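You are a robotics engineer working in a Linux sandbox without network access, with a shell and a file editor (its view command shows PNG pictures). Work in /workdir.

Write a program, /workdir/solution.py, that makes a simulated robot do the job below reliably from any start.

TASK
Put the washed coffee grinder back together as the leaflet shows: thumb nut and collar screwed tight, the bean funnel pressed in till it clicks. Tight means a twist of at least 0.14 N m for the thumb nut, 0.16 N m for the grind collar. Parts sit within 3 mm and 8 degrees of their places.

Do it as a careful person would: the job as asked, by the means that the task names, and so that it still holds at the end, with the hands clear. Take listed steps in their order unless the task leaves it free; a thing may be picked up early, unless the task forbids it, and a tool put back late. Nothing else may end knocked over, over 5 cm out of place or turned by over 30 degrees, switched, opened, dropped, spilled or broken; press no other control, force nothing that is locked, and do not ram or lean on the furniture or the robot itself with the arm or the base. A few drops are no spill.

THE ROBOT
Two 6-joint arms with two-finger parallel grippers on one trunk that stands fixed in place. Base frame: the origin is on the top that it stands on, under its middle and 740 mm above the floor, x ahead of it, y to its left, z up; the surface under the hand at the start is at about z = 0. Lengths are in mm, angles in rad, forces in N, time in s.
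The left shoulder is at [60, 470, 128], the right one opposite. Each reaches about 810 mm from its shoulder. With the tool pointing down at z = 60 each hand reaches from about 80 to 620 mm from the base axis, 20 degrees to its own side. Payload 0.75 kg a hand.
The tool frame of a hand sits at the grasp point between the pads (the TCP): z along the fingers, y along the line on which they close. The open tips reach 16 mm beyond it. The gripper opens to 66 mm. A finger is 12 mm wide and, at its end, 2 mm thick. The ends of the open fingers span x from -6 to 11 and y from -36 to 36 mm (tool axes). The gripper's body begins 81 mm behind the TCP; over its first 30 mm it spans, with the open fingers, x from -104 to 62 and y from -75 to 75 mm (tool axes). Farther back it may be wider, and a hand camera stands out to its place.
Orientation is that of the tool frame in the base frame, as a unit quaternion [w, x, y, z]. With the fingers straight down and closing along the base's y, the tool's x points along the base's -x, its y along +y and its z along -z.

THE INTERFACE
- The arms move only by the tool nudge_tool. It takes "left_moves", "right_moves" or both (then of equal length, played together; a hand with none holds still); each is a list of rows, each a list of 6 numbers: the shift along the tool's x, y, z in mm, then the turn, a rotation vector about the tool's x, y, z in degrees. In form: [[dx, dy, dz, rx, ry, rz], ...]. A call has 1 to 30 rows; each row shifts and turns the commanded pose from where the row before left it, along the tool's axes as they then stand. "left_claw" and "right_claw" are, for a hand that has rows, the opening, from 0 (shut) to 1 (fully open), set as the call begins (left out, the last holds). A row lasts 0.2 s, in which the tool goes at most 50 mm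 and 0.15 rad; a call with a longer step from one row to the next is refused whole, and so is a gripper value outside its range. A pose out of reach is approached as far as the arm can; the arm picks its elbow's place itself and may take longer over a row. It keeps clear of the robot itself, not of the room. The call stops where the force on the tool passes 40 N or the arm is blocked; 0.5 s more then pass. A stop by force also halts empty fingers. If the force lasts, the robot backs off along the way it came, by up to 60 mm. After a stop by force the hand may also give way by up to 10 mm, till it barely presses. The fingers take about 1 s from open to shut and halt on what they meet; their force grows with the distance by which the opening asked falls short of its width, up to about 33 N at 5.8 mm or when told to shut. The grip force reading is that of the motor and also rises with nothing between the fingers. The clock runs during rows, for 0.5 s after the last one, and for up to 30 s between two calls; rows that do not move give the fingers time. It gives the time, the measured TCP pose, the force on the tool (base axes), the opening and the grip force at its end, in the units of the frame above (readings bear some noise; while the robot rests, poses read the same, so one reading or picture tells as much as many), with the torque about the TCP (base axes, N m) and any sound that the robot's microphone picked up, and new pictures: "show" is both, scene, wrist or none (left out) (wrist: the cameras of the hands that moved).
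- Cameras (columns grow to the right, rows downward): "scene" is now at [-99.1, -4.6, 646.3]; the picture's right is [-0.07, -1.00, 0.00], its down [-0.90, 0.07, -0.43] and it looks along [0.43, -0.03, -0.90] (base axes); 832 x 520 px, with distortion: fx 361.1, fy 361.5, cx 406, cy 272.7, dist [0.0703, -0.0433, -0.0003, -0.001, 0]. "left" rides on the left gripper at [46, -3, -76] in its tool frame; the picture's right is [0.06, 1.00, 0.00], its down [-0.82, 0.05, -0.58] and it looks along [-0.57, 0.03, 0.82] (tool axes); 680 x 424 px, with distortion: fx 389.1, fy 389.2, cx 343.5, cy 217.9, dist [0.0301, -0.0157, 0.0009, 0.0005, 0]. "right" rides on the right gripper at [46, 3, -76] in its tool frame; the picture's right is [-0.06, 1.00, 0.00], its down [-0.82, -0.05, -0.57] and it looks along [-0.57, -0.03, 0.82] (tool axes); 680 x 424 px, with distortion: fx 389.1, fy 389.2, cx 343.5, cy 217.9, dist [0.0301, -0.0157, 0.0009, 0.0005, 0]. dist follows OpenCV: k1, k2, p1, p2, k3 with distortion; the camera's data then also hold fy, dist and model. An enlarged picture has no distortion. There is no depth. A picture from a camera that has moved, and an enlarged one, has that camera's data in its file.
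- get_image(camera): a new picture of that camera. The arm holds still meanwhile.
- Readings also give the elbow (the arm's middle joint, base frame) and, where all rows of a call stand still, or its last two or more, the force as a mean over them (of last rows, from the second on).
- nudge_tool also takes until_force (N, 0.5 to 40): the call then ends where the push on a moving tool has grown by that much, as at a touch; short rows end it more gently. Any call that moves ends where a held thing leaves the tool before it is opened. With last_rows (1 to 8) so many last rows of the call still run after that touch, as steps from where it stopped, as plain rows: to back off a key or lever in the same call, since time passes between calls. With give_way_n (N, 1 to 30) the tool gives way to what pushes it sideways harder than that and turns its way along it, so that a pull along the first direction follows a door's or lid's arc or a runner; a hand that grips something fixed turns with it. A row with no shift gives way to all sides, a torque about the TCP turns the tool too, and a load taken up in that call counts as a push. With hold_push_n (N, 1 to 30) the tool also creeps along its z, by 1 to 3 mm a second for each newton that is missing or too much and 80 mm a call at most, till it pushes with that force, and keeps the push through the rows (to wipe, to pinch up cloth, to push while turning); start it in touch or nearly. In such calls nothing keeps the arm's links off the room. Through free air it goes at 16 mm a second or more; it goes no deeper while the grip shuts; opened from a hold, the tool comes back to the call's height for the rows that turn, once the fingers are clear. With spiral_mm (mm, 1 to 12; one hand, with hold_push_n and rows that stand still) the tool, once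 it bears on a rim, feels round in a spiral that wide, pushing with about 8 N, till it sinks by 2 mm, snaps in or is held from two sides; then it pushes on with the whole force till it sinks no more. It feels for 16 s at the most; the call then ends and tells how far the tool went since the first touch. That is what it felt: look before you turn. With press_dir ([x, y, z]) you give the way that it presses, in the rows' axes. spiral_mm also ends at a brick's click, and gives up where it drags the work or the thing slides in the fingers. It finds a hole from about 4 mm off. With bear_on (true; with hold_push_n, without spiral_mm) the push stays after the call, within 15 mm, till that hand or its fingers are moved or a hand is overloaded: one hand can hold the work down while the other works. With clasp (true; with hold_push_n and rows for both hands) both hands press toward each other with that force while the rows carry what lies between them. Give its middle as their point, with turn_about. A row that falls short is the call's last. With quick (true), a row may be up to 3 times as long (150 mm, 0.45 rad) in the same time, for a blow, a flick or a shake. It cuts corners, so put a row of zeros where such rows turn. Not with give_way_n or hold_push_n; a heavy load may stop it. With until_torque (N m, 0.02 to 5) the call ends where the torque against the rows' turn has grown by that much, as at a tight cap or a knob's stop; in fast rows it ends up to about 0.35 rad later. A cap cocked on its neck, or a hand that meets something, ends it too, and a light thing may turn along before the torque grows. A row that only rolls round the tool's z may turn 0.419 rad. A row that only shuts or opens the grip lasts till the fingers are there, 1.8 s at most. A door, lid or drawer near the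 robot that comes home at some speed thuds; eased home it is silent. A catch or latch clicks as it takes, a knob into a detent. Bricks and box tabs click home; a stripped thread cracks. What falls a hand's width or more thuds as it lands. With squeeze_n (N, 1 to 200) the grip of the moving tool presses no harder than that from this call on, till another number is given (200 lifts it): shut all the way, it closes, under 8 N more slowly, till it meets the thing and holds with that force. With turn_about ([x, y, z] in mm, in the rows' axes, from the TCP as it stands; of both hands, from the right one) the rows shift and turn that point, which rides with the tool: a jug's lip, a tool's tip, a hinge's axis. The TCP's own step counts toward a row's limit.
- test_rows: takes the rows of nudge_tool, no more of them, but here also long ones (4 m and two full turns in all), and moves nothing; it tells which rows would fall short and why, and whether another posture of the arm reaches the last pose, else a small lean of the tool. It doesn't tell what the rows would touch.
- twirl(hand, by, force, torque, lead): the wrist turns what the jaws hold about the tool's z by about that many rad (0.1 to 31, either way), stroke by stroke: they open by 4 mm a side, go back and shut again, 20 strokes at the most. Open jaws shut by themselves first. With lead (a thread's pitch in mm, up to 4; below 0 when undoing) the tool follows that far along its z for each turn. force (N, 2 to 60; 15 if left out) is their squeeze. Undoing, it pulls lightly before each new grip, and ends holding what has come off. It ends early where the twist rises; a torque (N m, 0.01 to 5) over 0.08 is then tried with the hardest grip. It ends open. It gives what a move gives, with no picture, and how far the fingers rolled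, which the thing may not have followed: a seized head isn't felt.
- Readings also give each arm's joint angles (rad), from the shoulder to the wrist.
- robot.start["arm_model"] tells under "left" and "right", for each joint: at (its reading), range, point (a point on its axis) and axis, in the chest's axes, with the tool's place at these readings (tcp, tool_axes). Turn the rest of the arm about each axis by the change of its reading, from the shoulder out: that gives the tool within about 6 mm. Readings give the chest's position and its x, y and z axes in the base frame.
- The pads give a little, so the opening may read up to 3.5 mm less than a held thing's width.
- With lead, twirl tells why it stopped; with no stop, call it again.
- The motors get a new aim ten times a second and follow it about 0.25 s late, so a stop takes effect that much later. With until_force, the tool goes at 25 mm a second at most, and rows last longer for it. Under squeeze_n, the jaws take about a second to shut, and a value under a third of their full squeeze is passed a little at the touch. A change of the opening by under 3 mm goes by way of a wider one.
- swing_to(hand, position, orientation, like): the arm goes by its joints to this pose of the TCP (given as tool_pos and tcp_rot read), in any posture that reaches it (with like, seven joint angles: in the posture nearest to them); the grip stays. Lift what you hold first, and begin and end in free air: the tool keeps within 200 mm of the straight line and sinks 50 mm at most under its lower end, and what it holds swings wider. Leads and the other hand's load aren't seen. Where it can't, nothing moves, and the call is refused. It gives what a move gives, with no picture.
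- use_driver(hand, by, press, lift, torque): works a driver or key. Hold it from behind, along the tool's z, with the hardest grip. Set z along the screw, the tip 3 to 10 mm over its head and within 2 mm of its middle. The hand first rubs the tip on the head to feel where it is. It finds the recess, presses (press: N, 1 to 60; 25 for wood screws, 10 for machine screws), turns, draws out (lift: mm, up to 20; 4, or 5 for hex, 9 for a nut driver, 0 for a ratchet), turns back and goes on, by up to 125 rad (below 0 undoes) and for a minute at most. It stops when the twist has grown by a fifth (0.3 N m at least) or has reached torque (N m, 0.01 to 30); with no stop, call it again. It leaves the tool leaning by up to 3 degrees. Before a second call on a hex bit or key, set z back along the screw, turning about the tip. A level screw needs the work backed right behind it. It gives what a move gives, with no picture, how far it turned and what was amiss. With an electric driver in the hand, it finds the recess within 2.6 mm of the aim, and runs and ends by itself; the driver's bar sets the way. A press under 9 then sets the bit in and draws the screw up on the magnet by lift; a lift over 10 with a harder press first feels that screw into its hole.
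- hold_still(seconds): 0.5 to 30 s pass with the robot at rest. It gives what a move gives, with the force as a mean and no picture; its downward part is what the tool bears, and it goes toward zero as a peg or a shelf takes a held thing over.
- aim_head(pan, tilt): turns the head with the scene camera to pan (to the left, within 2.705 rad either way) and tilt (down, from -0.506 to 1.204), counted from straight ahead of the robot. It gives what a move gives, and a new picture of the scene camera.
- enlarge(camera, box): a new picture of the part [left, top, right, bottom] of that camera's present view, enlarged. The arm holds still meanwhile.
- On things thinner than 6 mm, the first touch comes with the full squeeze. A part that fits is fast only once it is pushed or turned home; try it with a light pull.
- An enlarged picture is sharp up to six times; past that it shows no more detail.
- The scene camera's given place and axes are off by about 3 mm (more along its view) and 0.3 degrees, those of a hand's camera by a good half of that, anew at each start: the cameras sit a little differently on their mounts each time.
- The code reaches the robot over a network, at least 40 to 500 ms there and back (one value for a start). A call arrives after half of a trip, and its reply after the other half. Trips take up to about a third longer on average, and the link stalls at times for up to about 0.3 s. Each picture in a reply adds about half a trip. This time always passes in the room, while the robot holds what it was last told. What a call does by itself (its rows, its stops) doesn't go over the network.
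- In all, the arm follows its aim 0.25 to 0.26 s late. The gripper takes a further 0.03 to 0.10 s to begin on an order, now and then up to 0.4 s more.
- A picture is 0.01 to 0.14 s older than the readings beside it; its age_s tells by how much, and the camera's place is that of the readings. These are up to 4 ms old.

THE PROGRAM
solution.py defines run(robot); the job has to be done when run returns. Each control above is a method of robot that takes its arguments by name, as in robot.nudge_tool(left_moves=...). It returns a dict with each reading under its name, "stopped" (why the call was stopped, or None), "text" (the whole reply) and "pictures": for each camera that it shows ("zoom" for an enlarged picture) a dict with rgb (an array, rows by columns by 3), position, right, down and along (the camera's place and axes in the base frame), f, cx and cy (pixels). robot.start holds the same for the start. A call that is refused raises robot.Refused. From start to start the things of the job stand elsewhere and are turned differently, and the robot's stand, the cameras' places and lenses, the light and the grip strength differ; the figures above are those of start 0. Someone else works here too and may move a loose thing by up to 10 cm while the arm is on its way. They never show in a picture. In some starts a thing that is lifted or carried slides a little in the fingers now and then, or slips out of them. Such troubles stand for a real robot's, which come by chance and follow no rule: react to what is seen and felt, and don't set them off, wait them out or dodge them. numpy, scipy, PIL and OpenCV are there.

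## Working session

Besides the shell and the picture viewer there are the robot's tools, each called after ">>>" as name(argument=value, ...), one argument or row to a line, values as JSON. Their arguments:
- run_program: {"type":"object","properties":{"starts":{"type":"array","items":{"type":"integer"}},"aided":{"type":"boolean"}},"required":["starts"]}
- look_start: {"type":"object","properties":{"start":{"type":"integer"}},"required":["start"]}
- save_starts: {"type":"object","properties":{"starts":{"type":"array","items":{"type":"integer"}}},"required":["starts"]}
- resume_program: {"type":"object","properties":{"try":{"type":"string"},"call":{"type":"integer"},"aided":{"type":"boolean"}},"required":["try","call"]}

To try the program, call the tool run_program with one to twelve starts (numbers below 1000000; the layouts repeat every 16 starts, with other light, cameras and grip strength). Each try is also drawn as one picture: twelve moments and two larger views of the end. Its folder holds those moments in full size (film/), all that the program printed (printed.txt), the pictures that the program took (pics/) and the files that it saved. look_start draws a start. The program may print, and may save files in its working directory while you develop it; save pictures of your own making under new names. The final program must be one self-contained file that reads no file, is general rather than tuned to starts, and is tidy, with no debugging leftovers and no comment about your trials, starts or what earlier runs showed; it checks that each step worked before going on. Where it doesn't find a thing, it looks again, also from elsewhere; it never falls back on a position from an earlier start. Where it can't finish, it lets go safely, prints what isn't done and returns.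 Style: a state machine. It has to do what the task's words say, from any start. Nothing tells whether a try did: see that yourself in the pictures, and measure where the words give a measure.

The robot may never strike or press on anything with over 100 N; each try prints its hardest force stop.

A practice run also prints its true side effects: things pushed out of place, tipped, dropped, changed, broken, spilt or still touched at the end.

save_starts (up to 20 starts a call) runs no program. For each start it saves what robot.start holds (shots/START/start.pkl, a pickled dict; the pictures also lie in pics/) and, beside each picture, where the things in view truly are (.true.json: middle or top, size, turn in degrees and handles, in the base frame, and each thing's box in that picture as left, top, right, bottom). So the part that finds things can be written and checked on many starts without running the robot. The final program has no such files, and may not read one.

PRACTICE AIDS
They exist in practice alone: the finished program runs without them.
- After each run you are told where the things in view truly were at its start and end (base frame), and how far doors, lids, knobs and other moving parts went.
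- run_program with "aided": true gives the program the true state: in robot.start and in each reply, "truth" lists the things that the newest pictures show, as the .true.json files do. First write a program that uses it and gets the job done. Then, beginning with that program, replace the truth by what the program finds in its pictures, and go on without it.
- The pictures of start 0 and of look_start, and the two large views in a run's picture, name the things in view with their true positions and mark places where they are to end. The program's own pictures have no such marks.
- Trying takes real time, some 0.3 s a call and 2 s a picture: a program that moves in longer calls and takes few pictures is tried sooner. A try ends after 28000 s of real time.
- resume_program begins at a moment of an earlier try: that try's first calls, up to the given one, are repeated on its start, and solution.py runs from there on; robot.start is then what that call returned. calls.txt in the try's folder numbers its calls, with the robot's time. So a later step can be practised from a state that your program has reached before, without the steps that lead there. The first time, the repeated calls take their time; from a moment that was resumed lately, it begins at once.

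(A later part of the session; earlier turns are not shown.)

View /workdir/runs/024_start84/film.png

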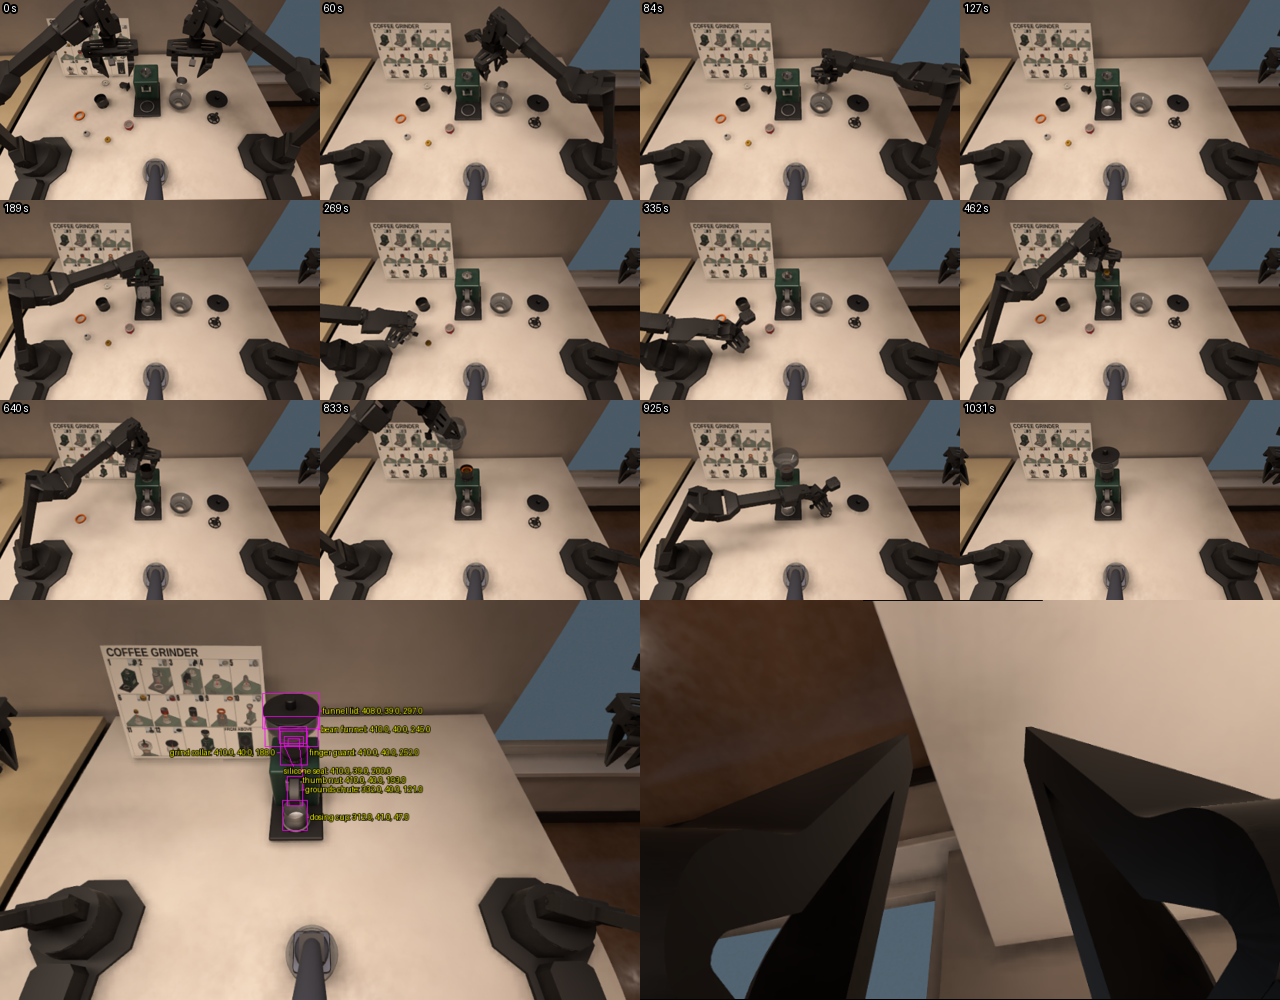

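```bash
cd /workdir && for r in runs/018_* runs/019_* runs/022_* runs/024_*; do echo -n "${r:5} "; awk '/===== funnel lid/{f=1; l=$0} f&&/sighted/{s=$0; getline; t=$0} f&&/seated/{e=$0} f&&/blocked/{b++} END{sub(/.*lean/,"lean",l); sub(/ skew.*/,"",l); sub(/.*sighted/,"",s); sub(/.*lid/,"",t); sub(/yaw.*tilt/,"t",t); sub(/\|.*/,"",t); sub(/.*lid/,"",e); print l, s, t, "|", e, b}' $r/trace.txt; done; grep -h "sighted" runs/022*/trace.txt runs/024*/trace.txt | awk '{print ($NF>0.8)}' | sort | uniq -c; grep -h -A1 "sighted" runs/022*/trace.txt runs/024*/trace.txt | grep -v "^--" | paste - - | awk '{for(i=1;i<=NF;i++) if($i=="doubt" && $(i+1)>0.8) print $(i+5),$(i+6)}' | sort | uniq -c
```

```text
018_start48 lean 32  [  1.   -0.9 292.1] doubt 0.66  [ 0.9 -1. ] [292.0, 324.0] t 1  |  [0.1 0.2 0.6] tilt 0.3 
018_start49 lean 32  [ -0.2  -1.1 292.7] doubt 0.69  [-0.1 -1. ] [293.0, 325.0] t 0  |  [-0.   0.2  0. ] tilt 0.2 
018_start50 lean 16  [  0.5  -0.4 293.2] doubt 0.80  [-0.1 -1. ] [294.0, 326.0] t 0  |  [ 0.1 -0.5  0.2] tilt 0.3 
018_start51 lean 24  [  0.5  -0.2 294.7] doubt 0.59  [-0.1  0. ] [295.0, 327.0] t 0  |  [-0.   0.2  0. ] tilt 0.3 
018_start52 lean 32  [  1.4  -0.5 291.7] doubt 1.10  [ 1.9 -1. ] [291.0, 323.0] t 1  |  [ 0.  -0.  -0.1] tilt 0.2 
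018_start53 lean 40  [  1.1   0.  294.4] doubt 0.54  [0.9 0. ] [295.0, 326.0] t 0  |  [-0.1 -0.  -0.4] tilt 0.1 
018_start54 lean 32  [  1.2   0.1 291.4] doubt 1.08  [0.9 1. ] [291.0, 323.0] t 0  |  [-0.   0.1 -0.3] tilt 0.1 
018_start55 lean 32  [ -0.7   0.7 292.1] doubt 1.07  [-1.1  1. ] [292.0, 324.0] t 0  |  [0.  0.2 0.1] tilt 0.2 
018_start56 lean 32  [  0.8  -0.5 295.2] doubt 0.87  [-0.1  0. ] [296.0, 328.0] t 0  |  [-0.1 -0.1 -0.6] tilt 0.2 
018_start57 lean 24  [  0.8   0.  292.6] doubt 0.89  [-0.1  0. ] [294.0, 325.0] t 0  |  [0.  0.4 0.4] tilt 0.3 
018_start58 lean 40  [  0.   -1.3 291.5] doubt 0.61  [-0.1 -1. ] [292.0, 323.0] t 0  |  [ 0.1 -0.3  0.6] tilt 0.3 
018_start59 lean 16  [ -0.7   0.2 293.5] doubt 0.74  [-1.1  1. ] [294.0, 326.0] t 0  |  [ 0.   0.4 -0.3] tilt 0.1 
019_start60    |  
019_start61 lean 32  [  0.5  -0.7 292.4] doubt 1.50  [-0.1  0. ] [293.0, 325.0] t 0  |  [ 0.  -0.   0.1] tilt 0.2 
019_start62 lean 32  [  0.3   0.5 291.3] doubt 1.44  [-1.1  0. ] [292.0, 324.0] t 0  |  [0.  0.1 0. ] tilt 0.1 
019_start63 lean 24  [ -0.5  -1.5 295.9] doubt 0.99  [-1.1 -1. ] [296.0, 328.0] t 0  |  [0.1 0.  0.4] tilt 0.2 
019_start64 lean 32  [  0.7  -0.4 293.9] doubt 1.28  [-0.1  0. ] [295.0, 327.0] t 1  |  [ 0.  -0.1  0.1] tilt 0.1 
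019_start65 lean 40  [  0.8  -0.3 292.1] doubt 1.55  [0.9 0. ] [292.0, 325.0] t 1  |  [-0.   0.1 -0.1] tilt 0.1 
019_start66 lean 16  [ -0.4   0.5 292.2] doubt 1.17  [-1.1  0. ] [293.0, 325.0] t 0  |  [ 0.  -0.1 -0. ] tilt 0.2 
019_start67 lean 24  [ -0.5   0.  293.4] doubt 0.85  [-1.1  0. ] [294.0, 325.0] t 0  |  [-0.   0.1 -0.2] tilt 0.3 
019_start68 lean 32  [  0.2  -0.6 293.2] doubt 1.25  [-0.1 -1. ] [293.0, 325.0] t 0  |  [-0.  -0.1 -0.1] tilt 0.1 
019_start69 lean 40  [ -0.6   1.  293.4] doubt 1.64  [-2.1  0. ] [295.0, 328.0] t 1  |  [-0.1 -0.4 -0.7] tilt 0.0 
019_start70 lean 32  [  1.1   0.2 292.3] doubt 1.36  [-0.1  0. ] [293.0, 325.0] t 0  |  [-0.1 -0.3 -0.1] tilt 0.1 
019_start71 lean 32  [  0.3  -0.3 291.5] doubt 1.40  [-0.1  0. ] [292.0, 324.0] t 0  |  [0.2 0.  1. ] tilt 0.3 
022_start72 lean 32  [  0.7  -1.4 294.2] doubt 1.35  [-0.1 -1. ] [295.0, 326.0] t 0  |  [-0.1 -0.5 -0.4] tilt 0.2 
022_start73 lean 24  [  0.1  -0.2 295.2] doubt 1.29  [-1.1 -1. ] [296.0, 328.0] t 0  |  [0.  0.2 0.4] tilt 0.3 
022_start74 lean 32  [  0.5   0.3 292.5] doubt 1.19  [-0.1  0. ] [292.0, 326.0] t 1  |  [-0.1 -0.3 -0.5] tilt 0.1 
022_start75 lean 24  [ -0.7   0.8 293.2] doubt 1.05  [-1.1  1. ] [294.0, 326.0] t 0  |  [ 0.  -0.4  0.2] tilt 0.2 
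022_start76 lean 24  [ -0.5  -0.3 293. ] doubt 1.09  [-1.1  0. ] [294.0, 326.0] t 0  |  [ 0.  -0.3  0.2] tilt 0.2 
022_start77 lean 32  [ -0.1   0.4 292.8] doubt 1.44  [-1.1  1. ] [293.0, 325.0] t 0  |  [0.2 0.6 0.8] tilt 0.3 
022_start78 lean 40  [ -0.7   0.2 294.5] doubt 1.31  [-0.1  0. ] [294.0, 327.0] t 1  |  [0.1 0.2 0.7] tilt 0.3 
022_start79 lean 32  [ -0.3  -0.5 293.4] doubt 1.02  [-1.1  0. ] [294.0, 326.0] t 0  |  [ 0.  -0.2  0.2] tilt 0.2 
022_start80 lean 32  [ -1.   -0.9 292.8] doubt 1.19  [-2.1 -1. ] [294.0, 325.0] t 0  |  [ 0.  -0.5  0.2] tilt 0.2 
022_start81 lean 40  [  2.    0.8 290.8] doubt 1.54  [0.9 0. ] [292.0, 325.0] t 1  |  [-0.  -0.2 -0.1] tilt 0.1 
022_start82 lean 24  [  0.4  -0.8 291.6] doubt 1.26  [-0.1 -1. ] [292.0, 324.0] t 1  |  [0.1 0.2 0.9] tilt 0.4 
022_start83 lean 24  [ -2.   -0.5 295.1] doubt 0.79  [-2.1 -1. ] [296.0, 327.0] t 0  |  [ 0.2 -0.5  0.5] tilt 0.5 
024_start84 lean 48  [  0.9   0.2 293.9] doubt 3.00  [-2.1  0. ] [296.0, 329.0] t 1  |  [-1.  -0.6  2.8] tilt 4.0 
024_start85 lean 40  [  0.4  -0.1 295.5] doubt 1.18  [-0.1  0. ] [296.0, 328.0] t 0  |  [-0.1  0.5  0.2] tilt 0.2 
024_start86 lean 32  [  0.8  -0.5 293.1] doubt 1.34  [-0.1  0. ] [294.0, 325.0] t 0  |  [ 0.  -0.1  0.3] tilt 0.2 
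024_start87 lean 32  [ -0.9  -0.3 296.9] doubt 1.25  [-1.1  0. ] [297.0, 329.0] t 0  |  [0.1 0.2 0.2] tilt 0.2 
024_start88 lean 32  [ -0.3   0.3 296.9] doubt 1.21  [-2.1  1. ] [298.0, 330.0] t 0  |  [ 0.1 -0.1  0.3] tilt 0.3 
024_start89 lean 24  [  0.5   1.1 294.2] doubt 1.12  [-0.1  1. ] [295.0, 327.0] t 0  |  [-0.   0.3  0.1] tilt 0.2 
024_start90 lean 32  [ -1.1   0.3 291.3] doubt 1.12  [-2.1  0. ] [291.0, 324.0] t 1  |  [ 0.1 -0.   0.3] tilt 0.3 
024_start91 lean 24  [ -0.3   0.9 292.6] doubt 0.98  [-0.1  1. ] [293.0, 325.0] t 0  |  [-0.1 -0.3 -0.1] tilt 0.2 
024_start92 lean 24  [  0.1   0.7 293. ] doubt 1.29  [-1.1  1. ] [294.0, 325.0] t 0  |  [ 0.  -0.1  0.1] tilt 0.2 
024_start93 lean 32  [  0.7   0.3 293.1] doubt 1.53  [-0.1  1. ] [294.0, 325.0] t 0  |  [ 0.  -0.1  0. ] tilt 0.2 
024_start94 lean 40  [ -0.6   0.4 292.8] doubt 1.29  [-0.1  0. ] [292.0, 325.0] t 1  |  [ 0.1 -0.1  0.5] tilt 0.3 
024_start96 lean 32  [  0.4   0.4 292.4] doubt 1.30  [-0.1  1. ] [293.0, 325.0] t 0  |  [ 0.1 -0.1  0.6] tilt 0.3 
    472 0
     60 1
      6 bean funnel
     46 funnel lid
      6 grind collar
      2 ring burr
```

```bash
cd /workdir && cat src/b_shapes.py src/e_belief.py; sed -n 1,242p src/c_fit.py
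```

```text
# ---------------------------------------------------------------- shapes
# Every shape gives points on its edges as seen from an eye, with their
# tangents, and tells which points it hides from that eye.

GRAZE = 0.8


def along(a, b, step):
    a, b = np.asarray(a, float), np.asarray(b, float)
    n = max(1, int(round(norm(b - a) / step)))
    t = (np.arange(n)[:, None] + 0.5) / n
    return np.hstack([a + t * (b - a), np.tile(unit(b - a), (n, 1))])


def stack(blocks):
    return np.vstack(list(blocks) + [np.zeros((0, 6))])


class Lines:
    """Straight edges that hide nothing."""

    def __init__(self, *paths):
        self.pairs = [pair for path in paths for pair in zip(path, path[1:])]

    def edges(self, eye, step):
        return stack(along(a, b, step) for a, b in self.pairs)

    def hides(self, points, eye):
        return np.zeros(len(points), bool)


class Lathe:
    """Surface of revolution through (radius, height[, 0 if that corner shows no edge])."""

    def __init__(self, profile, solid=True, outline=True):
        self.rings = [p[:2] for p in profile if p[0] > 0 and (len(p) < 3 or p[2])]
        self.rings = list(dict.fromkeys(self.rings))
        self.bands = [(*a[:2], *b[:2]) for a, b in zip(profile, profile[1:])]
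        self.solid, self.outline = solid, outline

    def edges(self, eye, step):
        out = []
        for r, z in self.rings:
            n = max(12, int(2 * PI * r / step))
            a = (np.arange(n) + 0.5) * 2 * PI / n
            c, s = np.cos(a), np.sin(a)
            out.append(np.c_[r * c, r * s, 0 * c + z, -s, c, 0 * c])
        reach, toward = np.hypot(eye[0], eye[1]), np.arctan2(eye[1], eye[0])
        for r0, z0, r1, z1 in self.bands if self.outline else ():
            if abs(z1 - z0) < 1.5:
                continue
            at_eye = r0 + (r1 - r0) * (eye[2] - z0) / (z1 - z0)
            if abs(at_eye) < reach:
                for side in (-1, 1):
                    a = toward + side * np.arccos(at_eye / reach)
                    c, s = np.cos(a), np.sin(a)
                    out.append(along((r0 * c, r0 * s, z0), (r1 * c, r1 * s, z1), step))
        return stack(out)

    def hides(self, points, eye):
        hit = np.zeros(len(points), bool)
        if not self.solid:
            return hit
        (x, y, z), (dx, dy, dz) = points.T, unit(eye - points).T
        far = norm(eye - points, axis=1)
        with np.errstate(all="ignore"):
            for r0, z0, r1, z1 in self.bands:
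                if z0 == z1:
                    t = (z0 - z) / dz
                    r = np.hypot(x + t * dx, y + t * dy)
                    hit |= (t > GRAZE) & (t < far) & ((r - r0) * (r - r1) < 0)
                    continue
                k = (r1 - r0) / (z1 - z0)
                r = r0 + k * (z - z0)
                a = dx * dx + dy * dy - (k * dz) ** 2
                b = x * dx + y * dy - k * dz * r
                root = np.sqrt(b * b - a * (x * x + y * y - r * r))
                for t in ((root - b) / a, (-root - b) / a):
                    hit |= (t > GRAZE) & (t < far) & ((z + t * dz - z0) * (z + t * dz - z1) < 0)
        return hit


class Block:
    """Convex solid between two matching polygons, with rounded edges if `radius` is set."""

    def __init__(self, low, high, radius=0.0, drawn=True):
        low, high = np.asarray(low, float), np.asarray(high, float)
        n, middle = len(low), (low.mean(0) + high.mean(0)) / 2
        faces = [low, high] + [np.array([low[i], low[(i + 1) % n], high[(i + 1) % n], high[i]])
                               for i in range(n)]
        normals = []
        for face in faces:
            normal = unit(np.cross(face, np.roll(face, -1, 0)).sum(0))
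            normals.append(normal * np.sign(normal @ (face.mean(0) - middle)))
        self.normals = np.array(normals)
        self.offsets = np.array([v @ face.mean(0) for v, face in zip(normals, faces)])
        self.radius, self.sides = radius, []
        for i in range(n if drawn else 0):
            j = (i + 1) % n
            self.sides += [(low[i], low[j], 0, i + 2), (high[i], high[j], 1, i + 2),
                           (low[j], high[j], i + 2, j + 2)]

    def edges(self, eye, step):
        out = []
        facing = self.normals @ eye > self.offsets
        for a, b, i, j in self.sides:
            if not self.radius:
                if facing[i] or facing[j]:
                    out.append(along(a, b, step))
            elif facing[i] != facing[j]:
                mean = unit(self.normals[i] + self.normals[j])
                inward = mean * self.radius / (mean @ self.normals[i])
                axis = unit(b - a)
                ray = eye - a + inward
                ray = ray - axis * (ray @ axis)
                side = unit(np.cross(axis, ray))
                sine = min(1.0, self.radius / norm(ray))
                normal = side * np.sign(side @ mean) * np.sqrt(1 - sine ** 2) + unit(ray) * sine
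                move = normal * self.radius - inward
                trim = axis * min(self.radius, norm(b - a) / 3)
                out.append(along(a + move + trim, b + move - trim, step))
        return stack(out)

    def hides(self, points, eye):
        rays = eye - points
        slope = rays @ self.normals.T
        depth = self.offsets - 0.42 * self.radius - 0.1 - points @ self.normals.T
        t = depth / np.where(np.abs(slope) < 1e-9, 1e-9, slope)
        enter = np.where(slope < 0, t, 0).max(1).clip(0)
        leave = np.where(slope >= 0, t, 1).min(1).clip(None, 1)
        return leave > enter

    def distance(self, points):
        return (points @ self.normals.T - self.offsets).max(-1)


def box(xs, ys, zs, radius=0.0, drawn=True):
    corners = [(xs[0], ys[0]), (xs[1], ys[0]), (xs[1], ys[1]), (xs[0], ys[1])]
    return Block(*[[(x, y, z) for x, y in corners] for z in zs], radius, drawn)


def post(radius, low, high, top_radius=None):
    """A twelve-sided stand-in for a cylinder or cone."""
    a = np.arange(12) * PI / 6
    return Block(*[np.c_[1.02 * r * np.cos(a), 1.02 * r * np.sin(a), 0 * a + z]
                   for r, z in ((radius, low), (top_radius or radius, high))], drawn=False)


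def square(half, z):
    return [(half, half, z), (-half, half, z), (-half, -half, z), (half, -half, z), (half, half, z)]


class Group:
    """Shapes together, each alone or as (shape, pose)."""

    def __init__(self, *members):
        pairs = [m if isinstance(m, tuple) else (m, np.eye(4)) for m in members]
        self.members = [(shape, t, inv(t)) for shape, t in pairs]

    def edges(self, eye, step):
        out = []
        for shape, t, back in self.members:
            e = shape.edges(apply(back, eye), step)
            out.append(np.hstack([apply(t, e[:, :3]), e[:, 3:] @ t[:3, :3].T]))
        return stack(out)

    def hides(self, points, eye):
        hit = np.zeros(len(points), bool)
        for shape, _, back in self.members:
            hit |= shape.hides(apply(back, points), apply(back, eye))
        return hit

    def distance(self, points):
        return np.min([shape.distance(apply(back, points)) for shape, _, back in self.members], 0)


class Cover:
    """A shape that only hides things."""

    def __init__(self, shape):
        self.hides = shape.hides

    def edges(self, eye, step):
        return stack([])


# ---------------------------------------------------------------- what is known, and how well

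def nudged(value, step):
    return value @ from_twist(step) if value.ndim == 2 else value + step


class Belief:
    """Named estimates (poses, or offsets of six joints) with one common covariance."""

    def __init__(self):
        self.values, self.slots, self.cov = {}, {}, np.zeros((0, 0))
        self.used = set()

    def __getitem__(self, name):
        self.used.add(name)
        return self.values[name]

    def put(self, name, value, cov):
        if name not in self.slots:
            self.slots[name] = slice(len(self.cov), len(self.cov) + 6)
            self.cov = np.pad(self.cov, (0, 6))
        slot = self.slots[name]
        self.cov[slot] = self.cov[:, slot] = 0
        self.values[name], self.cov[slot, slot] = value, cov

    def loosen(self, name, cov):
        self.cov[self.slots[name], self.slots[name]] += cov

    def slope(self, measure):
        """The pose that `measure` gives, and how it changes with every estimate."""
        self.used = set()
        at = measure()
        back, slope = inv(at), np.zeros((6, len(self.cov)))
        for name in list(self.used):
            kept = self.values[name]
            for k, step in enumerate(np.eye(6) * 1e-4):
                self.values[name] = nudged(kept, step)
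                change = (back @ measure()) / 1e-4
                slope[:, self.slots[name].start + k] = change[[0, 1, 2, 2, 0, 1], [3, 3, 3, 1, 2, 0]]
            self.values[name] = kept
        return at, slope

    def scatter(self, measure):
        slope = self.slope(measure)[1]
        return slope @ self.cov @ slope.T

    def derive(self, name, measure, cov):
        """Replaces an estimate by a pose made from others, whose errors it shares."""
        at, slope = self.slope(measure)
        cross, slot = slope @ self.cov, self.slots[name]
        self.cov[slot], self.cov[:, slot] = cross, cross.T
        self.values[name], self.cov[slot, slot] = at, cross @ slope.T + cov

    def learn(self, measure, found, before, after):
        """Takes in that `measure` was found at a pose, which narrowed `before` to `after`."""
        kept, step = dict(self.values), np.zeros(len(self.cov))
        noise = before - self.scatter(measure)
        for _ in range(3):
            at, slope = self.slope(measure)
            total = slope @ self.cov @ slope.T + noise
            gain = self.cov @ slope.T @ inv(total)
            step = gain @ (to_twist(inv(at) @ found) + slope @ step)
            self.values = {name: nudged(kept[name], step[slot]) for name, slot in self.slots.items()}
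        left = inv(inv(total) + inv(after) - inv(before))
        self.cov -= gain @ (total - left) @ gain.T
        self.cov = (self.cov + self.cov.T) / 2


# ---------------------------------------------------------------- fitting shapes to pictures

class View:
    """A picture, with the camera's pose in whatever frame the fit is made in."""

    def __init__(self, picture):
        self.rgb = np.asarray(picture["rgb"])
        self.height, self.width = self.rgb.shape[:2]
        self.tone = np.sqrt(self.rgb.astype(np.float32) + 4) * 16
        self.focal = np.array([picture["f"], picture.get("fy", picture["f"])], float)
        self.centre = np.array([picture["cx"], picture["cy"]], float)
        self.dist = np.asarray(picture.get("dist", np.zeros(5)), float)
        u, _, vt = np.linalg.svd(np.c_[picture["right"], picture["down"], picture["along"]])
        self.pose = pose(u @ vt, picture["position"])
        self.blockers = []
        self._slopes = {}

    def pixels(self, local):
        """Pixels of points in the camera's frame; those out of its field land far outside."""
        flat = local[..., :2] / np.maximum(local[..., 2:], 1e-3)
        x, y = flat[..., 0], flat[..., 1]
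        r2 = np.minimum(x * x + y * y, 2.2)
        k1, k2, p1, p2, k3 = self.dist
        scale = 1 + r2 * (k1 + r2 * (k2 + r2 * k3))
        bent = np.stack([x * scale + 2 * p1 * x * y + p2 * (r2 + 2 * x * x),
                         y * scale + 2 * p2 * x * y + p1 * (r2 + 2 * y * y)], -1)
        return bent * self.focal + self.centre

    def project(self, points):
        return self.pixels(apply(inv(self.pose), points))

    def rays(self, pixels):
        flat = cv2.undistortPoints(((pixels - self.centre) / self.focal).reshape(-1, 1, 2),
                                   np.eye(3), self.dist).reshape(-1, 2)
        return np.c_[flat, np.ones(len(flat))] @ self.pose[:3, :3].T

    def on_level(self, pixels, z):
        rays = self.rays(np.asarray(pixels, float))
        return self.pose[:3, 3] + rays * ((z - self.pose[2, 3]) / rays[:, 2])[:, None]

    def inside(self, pixels, margin=3):
        return ((pixels >= margin) & (pixels < (self.width - margin, self.height - margin))).all(-1)

    def sees(self, points):
        free = self.inside(self.project(points))
        for shape in self.blockers:
            free[free] = ~shape.hides(points[free], self.pose[:3, 3])
        return free

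    def slopes(self, blur):
        """Edge strength (0 to 1) across each of eight directions, for edges up to `blur` off."""
        if blur not in self._slopes:
            fine = cv2.GaussianBlur(self.tone, (0, 0), 1.1)
            sharp = fine - 0.8 * cv2.GaussianBlur(self.tone, (0, 0), 4)
            gx, gy = (cv2.Sobel(sharp, cv2.CV_32F, *d, scale=1 / 8) for d in ((1, 0), (0, 1)))
            xx, xy, yy = (cv2.GaussianBlur((a * b).mean(2), (0, 0), 0.7)
                          for a, b in ((gx, gx), (gx, gy), (gy, gy)))
            floor = max(0.5, 6 * float(np.median(xx + yy)))
            maps = []
            for a in np.arange(8) * PI / 8:
                c, s = np.cos(a), np.sin(a)
                across = c * c * xx + 2 * c * s * xy + s * s * yy
                strength = np.maximum(3 * across - 2 * (xx + yy), 0) / (xx + yy + floor)
                strength = strength.astype(np.float32)
                if blur > 1:
                    strength = cv2.dilate(strength, cv2.getStructuringElement(
                        cv2.MORPH_ELLIPSE, (2 * (blur // 2) + 1,) * 2))
                maps.append(cv2.GaussianBlur(strength, (0, 0), 0.4 * blur + 0.2))
            self._slopes[blur] = np.array(maps)
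        return self._slopes[blur]


def visible_edges(view, shape, at, gap=7.0, most=700):
    """Edge points of a shape at a pose that a view can see, about `gap` pixels apart."""
    local = inv(view.pose) @ at
    eye = inv(local)[:3, 3]
    rough = apply(local, shape.edges(eye, 12.0)[:, :3])
    rough = rough[view.inside(view.pixels(rough), -60)]
    if not len(rough):
        return stack([])
    edges = shape.edges(eye, max(0.6, gap * np.percentile(rough[:, 2], 30) / view.focal[0]))
    edges = edges[view.sees(apply(at, edges[:, :3]))]
    edges = edges[~shape.hides(edges[:, :3], eye)]
    edges = edges[np.abs((unit(eye - edges[:, :3]) * edges[:, 3:]).sum(1)) < 0.97]
    return edges[np.linspace(0, len(edges) - 1, min(most, len(edges))).astype(int)]


def drawn(view, edges, at):
    """Pixels and picture normals of edge points."""
    local = inv(view.pose) @ at
    pixels = view.pixels(apply(local, edges[:, :3]))
    tangent = unit(view.pixels(apply(local, edges[:, :3] + 0.1 * edges[:, 3:])) - pixels)
    return pixels, np.c_[-tangent[:, 1], tangent[:, 0]]


def direction_bins(normals):
    return np.round(np.arctan2(normals[..., 1], normals[..., 0]) * 8 / PI).astype(int) % 8


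def nearest_edges(view, pixels, normals, reach):
    """Offset along each normal to the most likely picture edge, and that edge's weight."""
    pace = max(0.5, reach / 12)
    steps = np.arange(-np.ceil(reach / pace) - 8, np.ceil(reach / pace) + 9) * pace
    tangents = np.c_[normals[:, 1], -normals[:, 0]]
    profile = 0
    for side in (-2.4, -1.2, 0, 1.2, 2.4):
        grid = ((pixels + side * tangents)[:, None] + steps[:, None] * normals[:, None])
        profile = profile + cv2.remap(view.tone, grid.astype(np.float32), None, cv2.INTER_LINEAR,
                                      borderMode=cv2.BORDER_REPLICATE) / 5
    smooth = cv2.GaussianBlur(profile, (9, 1), max(0.7, 0.6 / pace))
    slope = norm(smooth[:, 2:] - smooth[:, :-2], axis=2) / (2 * min(pace, 1.0))
    left, middle, right = slope[:, 6:-8], slope[:, 7:-7], slope[:, 8:-6]
    rise = np.maximum(middle - np.minimum(slope[:, 1:-13], slope[:, 13:-1]), 0)
    strength = np.where((middle >= left) & (middle > right), rise ** 2 / (rise ** 2 + 6.0), 0)
    steps = steps[8:-8]
    liking = strength * middle ** 0.25 * np.exp(-(steps / (0.8 * reach)) ** 2)
    pick = np.arange(len(pixels)), liking.argmax(1)
    bend = np.minimum(left[pick] - 2 * middle[pick] + right[pick], -1e-6)
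    fraction = np.clip(0.5 * (left[pick] - right[pick]) / bend, -0.5, 0.5)
    return steps[pick[1]] + fraction * pace, strength[pick]


def pixel_jacobian(view, edges, at, normals):
    """How far each edge point moves along its normal with a twist in the shape's frame."""
    local = inv(view.pose) @ at
    p = apply(local, edges[:, :3])
    pull = np.c_[normals, -(normals * p[:, :2]).sum(1) / p[:, 2]] * (view.focal[0] / p[:, 2:])
    pull = pull @ local[:3, :3]
    return np.hstack([pull, np.cross(edges[:, :3], pull)])


class Fit:
    """A fitted pose, its covariance, and the share of the shape's edges found there."""

    def __init__(self, guess, at, cov, support, count, surprise):
        self.guess, self.pose, self.cov, self.support = guess, at, cov, support
        self.count, self.surprise = count, surprise

    def found(self):
        return self.support * self.count

    def merit(self):
        return self.support * min(1.0, self.count / 40) - 0.002 * self.surprise

    def holds(self, least):
        return self.support >= least and self.count >= 25 and self.surprise < 45


def refine(view, shape, guess, cov, start=None, reaches=(8, 5, 3, 2, 1.5)):
    """Pulls a shape onto the edges in a view, starting near `guess` with covariance `cov`."""
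    at, prior = guess if start is None else start, inv(cov)
    for stage, reach in enumerate(reaches):
        if stage == 0 or reach == 3:
            edges = visible_edges(view, shape, at)
        if not len(edges):
            return Fit(guess, guess, cov, 0.0, 0, 0.0)
        pixels, normals = drawn(view, edges, at)
        offset, strength = nearest_edges(view, pixels, normals, reach)
        jac = pixel_jacobian(view, edges, at, normals)
        away, step = to_twist(inv(guess) @ at), np.zeros(6)
        for scale in reach * np.array([1.0, 0.6, 0.4, 0.3, 0.3]):
            weight = strength / (1 + ((offset - jac @ step) / scale) ** 2) ** 2
            weight = weight / (2.0 + 0.5 * reach ** 2)
            info = prior + jac.T @ (jac * weight[:, None])
            step = np.linalg.solve(info, jac.T @ (weight * offset) - prior @ away)
        at = at @ from_twist(step)
    support = np.mean(strength * np.exp(-((offset - jac @ step) / 1.3) ** 2))
    away = to_twist(inv(guess) @ at)
    return Fit(guess, at, inv(info), support, len(edges), float(away @ prior @ away))


def edge_scores(view, edges, at, moves, blur):
    """How well the picture bears out some edge points when they are moved by so many pixels."""
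    pixels, normals = drawn(view, edges, at)
    spots = np.round(pixels).astype(np.int32) + np.round(moves[..., None, :]).astype(np.int32)
    x, y = spots[..., 0].clip(0, view.width - 1), spots[..., 1].clip(0, view.height - 1)
    found = view.slopes(blur)[direction_bins(normals), y, x]
    return np.where((x == spots[..., 0]) & (y == spots[..., 1]), found, 0.15).mean(-1)


def peaks(score, count):
    tops = np.argwhere(score >= cv2.dilate(score.astype(np.float32), np.ones((3, 3))) - 1e-6)
    return [tuple(top) for top in sorted(tops, key=lambda top: -score[tuple(top)])[:count]]


def proposals(view, shape, guess, cov):
    """Likely poses of a shape among all that `cov` allows around a guess: (score, pose)."""
    edges = visible_edges(view, shape, guess, most=200)
    if len(edges) < 8:
        return []
    root = np.linalg.cholesky(cov)
    flow = np.array([pixel_jacobian(view, edges, guess, np.tile(axis, (len(edges), 1))) @ root
                     for axis in np.eye(2)])
    slide = flow.mean(1)
    scatter = slide @ slide.T + np.eye(2)
    reach = np.minimum(3 * np.sqrt(np.diag(scatter)), 260)
    pace = int(np.clip(reach.max() / 40, 1, 3)) * 2
    grid = np.stack(np.meshgrid(*[np.arange(-(r // pace), r // pace + 1) * pace for r in reach]), -1)
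    unlikely = ((grid @ inv(scatter)) * grid).sum(-1)
    # The two strongest ways in which the outline changes without sliding are tried step by step.
    still = np.linalg.svd(slide)[2][2:]
    _, sizes, modes = np.linalg.svd(flow.reshape(-1, 6) @ still.T / np.sqrt(len(edges)), False)
    steps = [np.linspace(-2.5, 2.5, 2 * n + 1) if n else [0.0]
             for n in np.minimum(2.5 * sizes[:2] / (pace + 2), (5, 2)).astype(int)]
    found = []
    for amounts in itertools.product(*steps):
        change = amounts @ modes[:2] @ still
        score = edge_scores(view, edges, guess @ from_twist(root @ change), grid, pace + 1)
        score = score - 0.004 * (unlikely + change @ change)
        found += [(score[top], guess @ from_twist(root @ (change + slide.T @ inv(scatter) @ grid[top])))
                  for top in peaks(score, 3)]
    return found


def search(view, shape, guess, cov, turns=(0,)):
    """Like refine, but first looks over all the poses that `cov` allows, at each of some turns."""
    starts = sorted(((score, guess @ rot_z(turn), start) for turn in turns
                     for score, start in proposals(view, shape, guess @ rot_z(turn), cov)),
                    key=lambda s: -s[0])[:4]
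    fits = [refine(view, shape, at, cov, start) for score, at, start in starts if score > 0.7 * starts[0][0]]
    fits.append(refine(view, shape, guess, cov))
    best = max(fits, key=Fit.merit)
    return max(best, refine(view, shape, best.guess, cov, best.pose, (20, 14, 8, 5, 3, 2, 1.5)), key=Fit.merit)


def likeliest_turn(view, shape, at, period):
    """The turn about its axis at which the edges that tell a round shape's turn are seen best."""
    def score(turn):
        edges = visible_edges(view, shape, at @ rot_z(turn), gap=3, most=2000)
        circling = np.cross(unit(edges[:, :3] * (1, 1, 0)), edges[:, 3:])[:, 2]
        edges = edges[np.abs(circling) < 0.999]
        if not len(edges):
            return 0.0
        offset, strength = nearest_edges(view, *drawn(view, edges, at @ rot_z(turn)), 2)
        return np.sum(strength * np.exp(-(offset / 1.5) ** 2) - 0.4)

    turns = np.arange(0, period, 3 * DEG)
    scores = np.array([score(turn) for turn in turns])
    best = turns[scores.argmax()]
    return wrap(best, period), scores.max() - scores[np.abs(wrap(turns - best, period)) > 12 * DEG].max()
```

```bash
cd /workdir && ls && wc -l src/*.py && cat build.sh
```

```text
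__pycache__
build.sh
pics
runs
shots
solution.py
src
start0
work
    94 src/a_geom.py
   186 src/b_shapes.py
   242 src/c_fit.py
   222 src/d_models.py
    68 src/e_belief.py
   142 src/f_arm.py
   279 src/g_rig.py
   270 src/h_plan.py
   161 src/i_find.py
   632 src/j_job.py
  2296 total
#!/bin/bash
cd /workdir; cat src/[a-z]_*.py > solution.py
for f in "$@"; do cat work/$f.py >> solution.py; done
python -m py_compile solution.py
```

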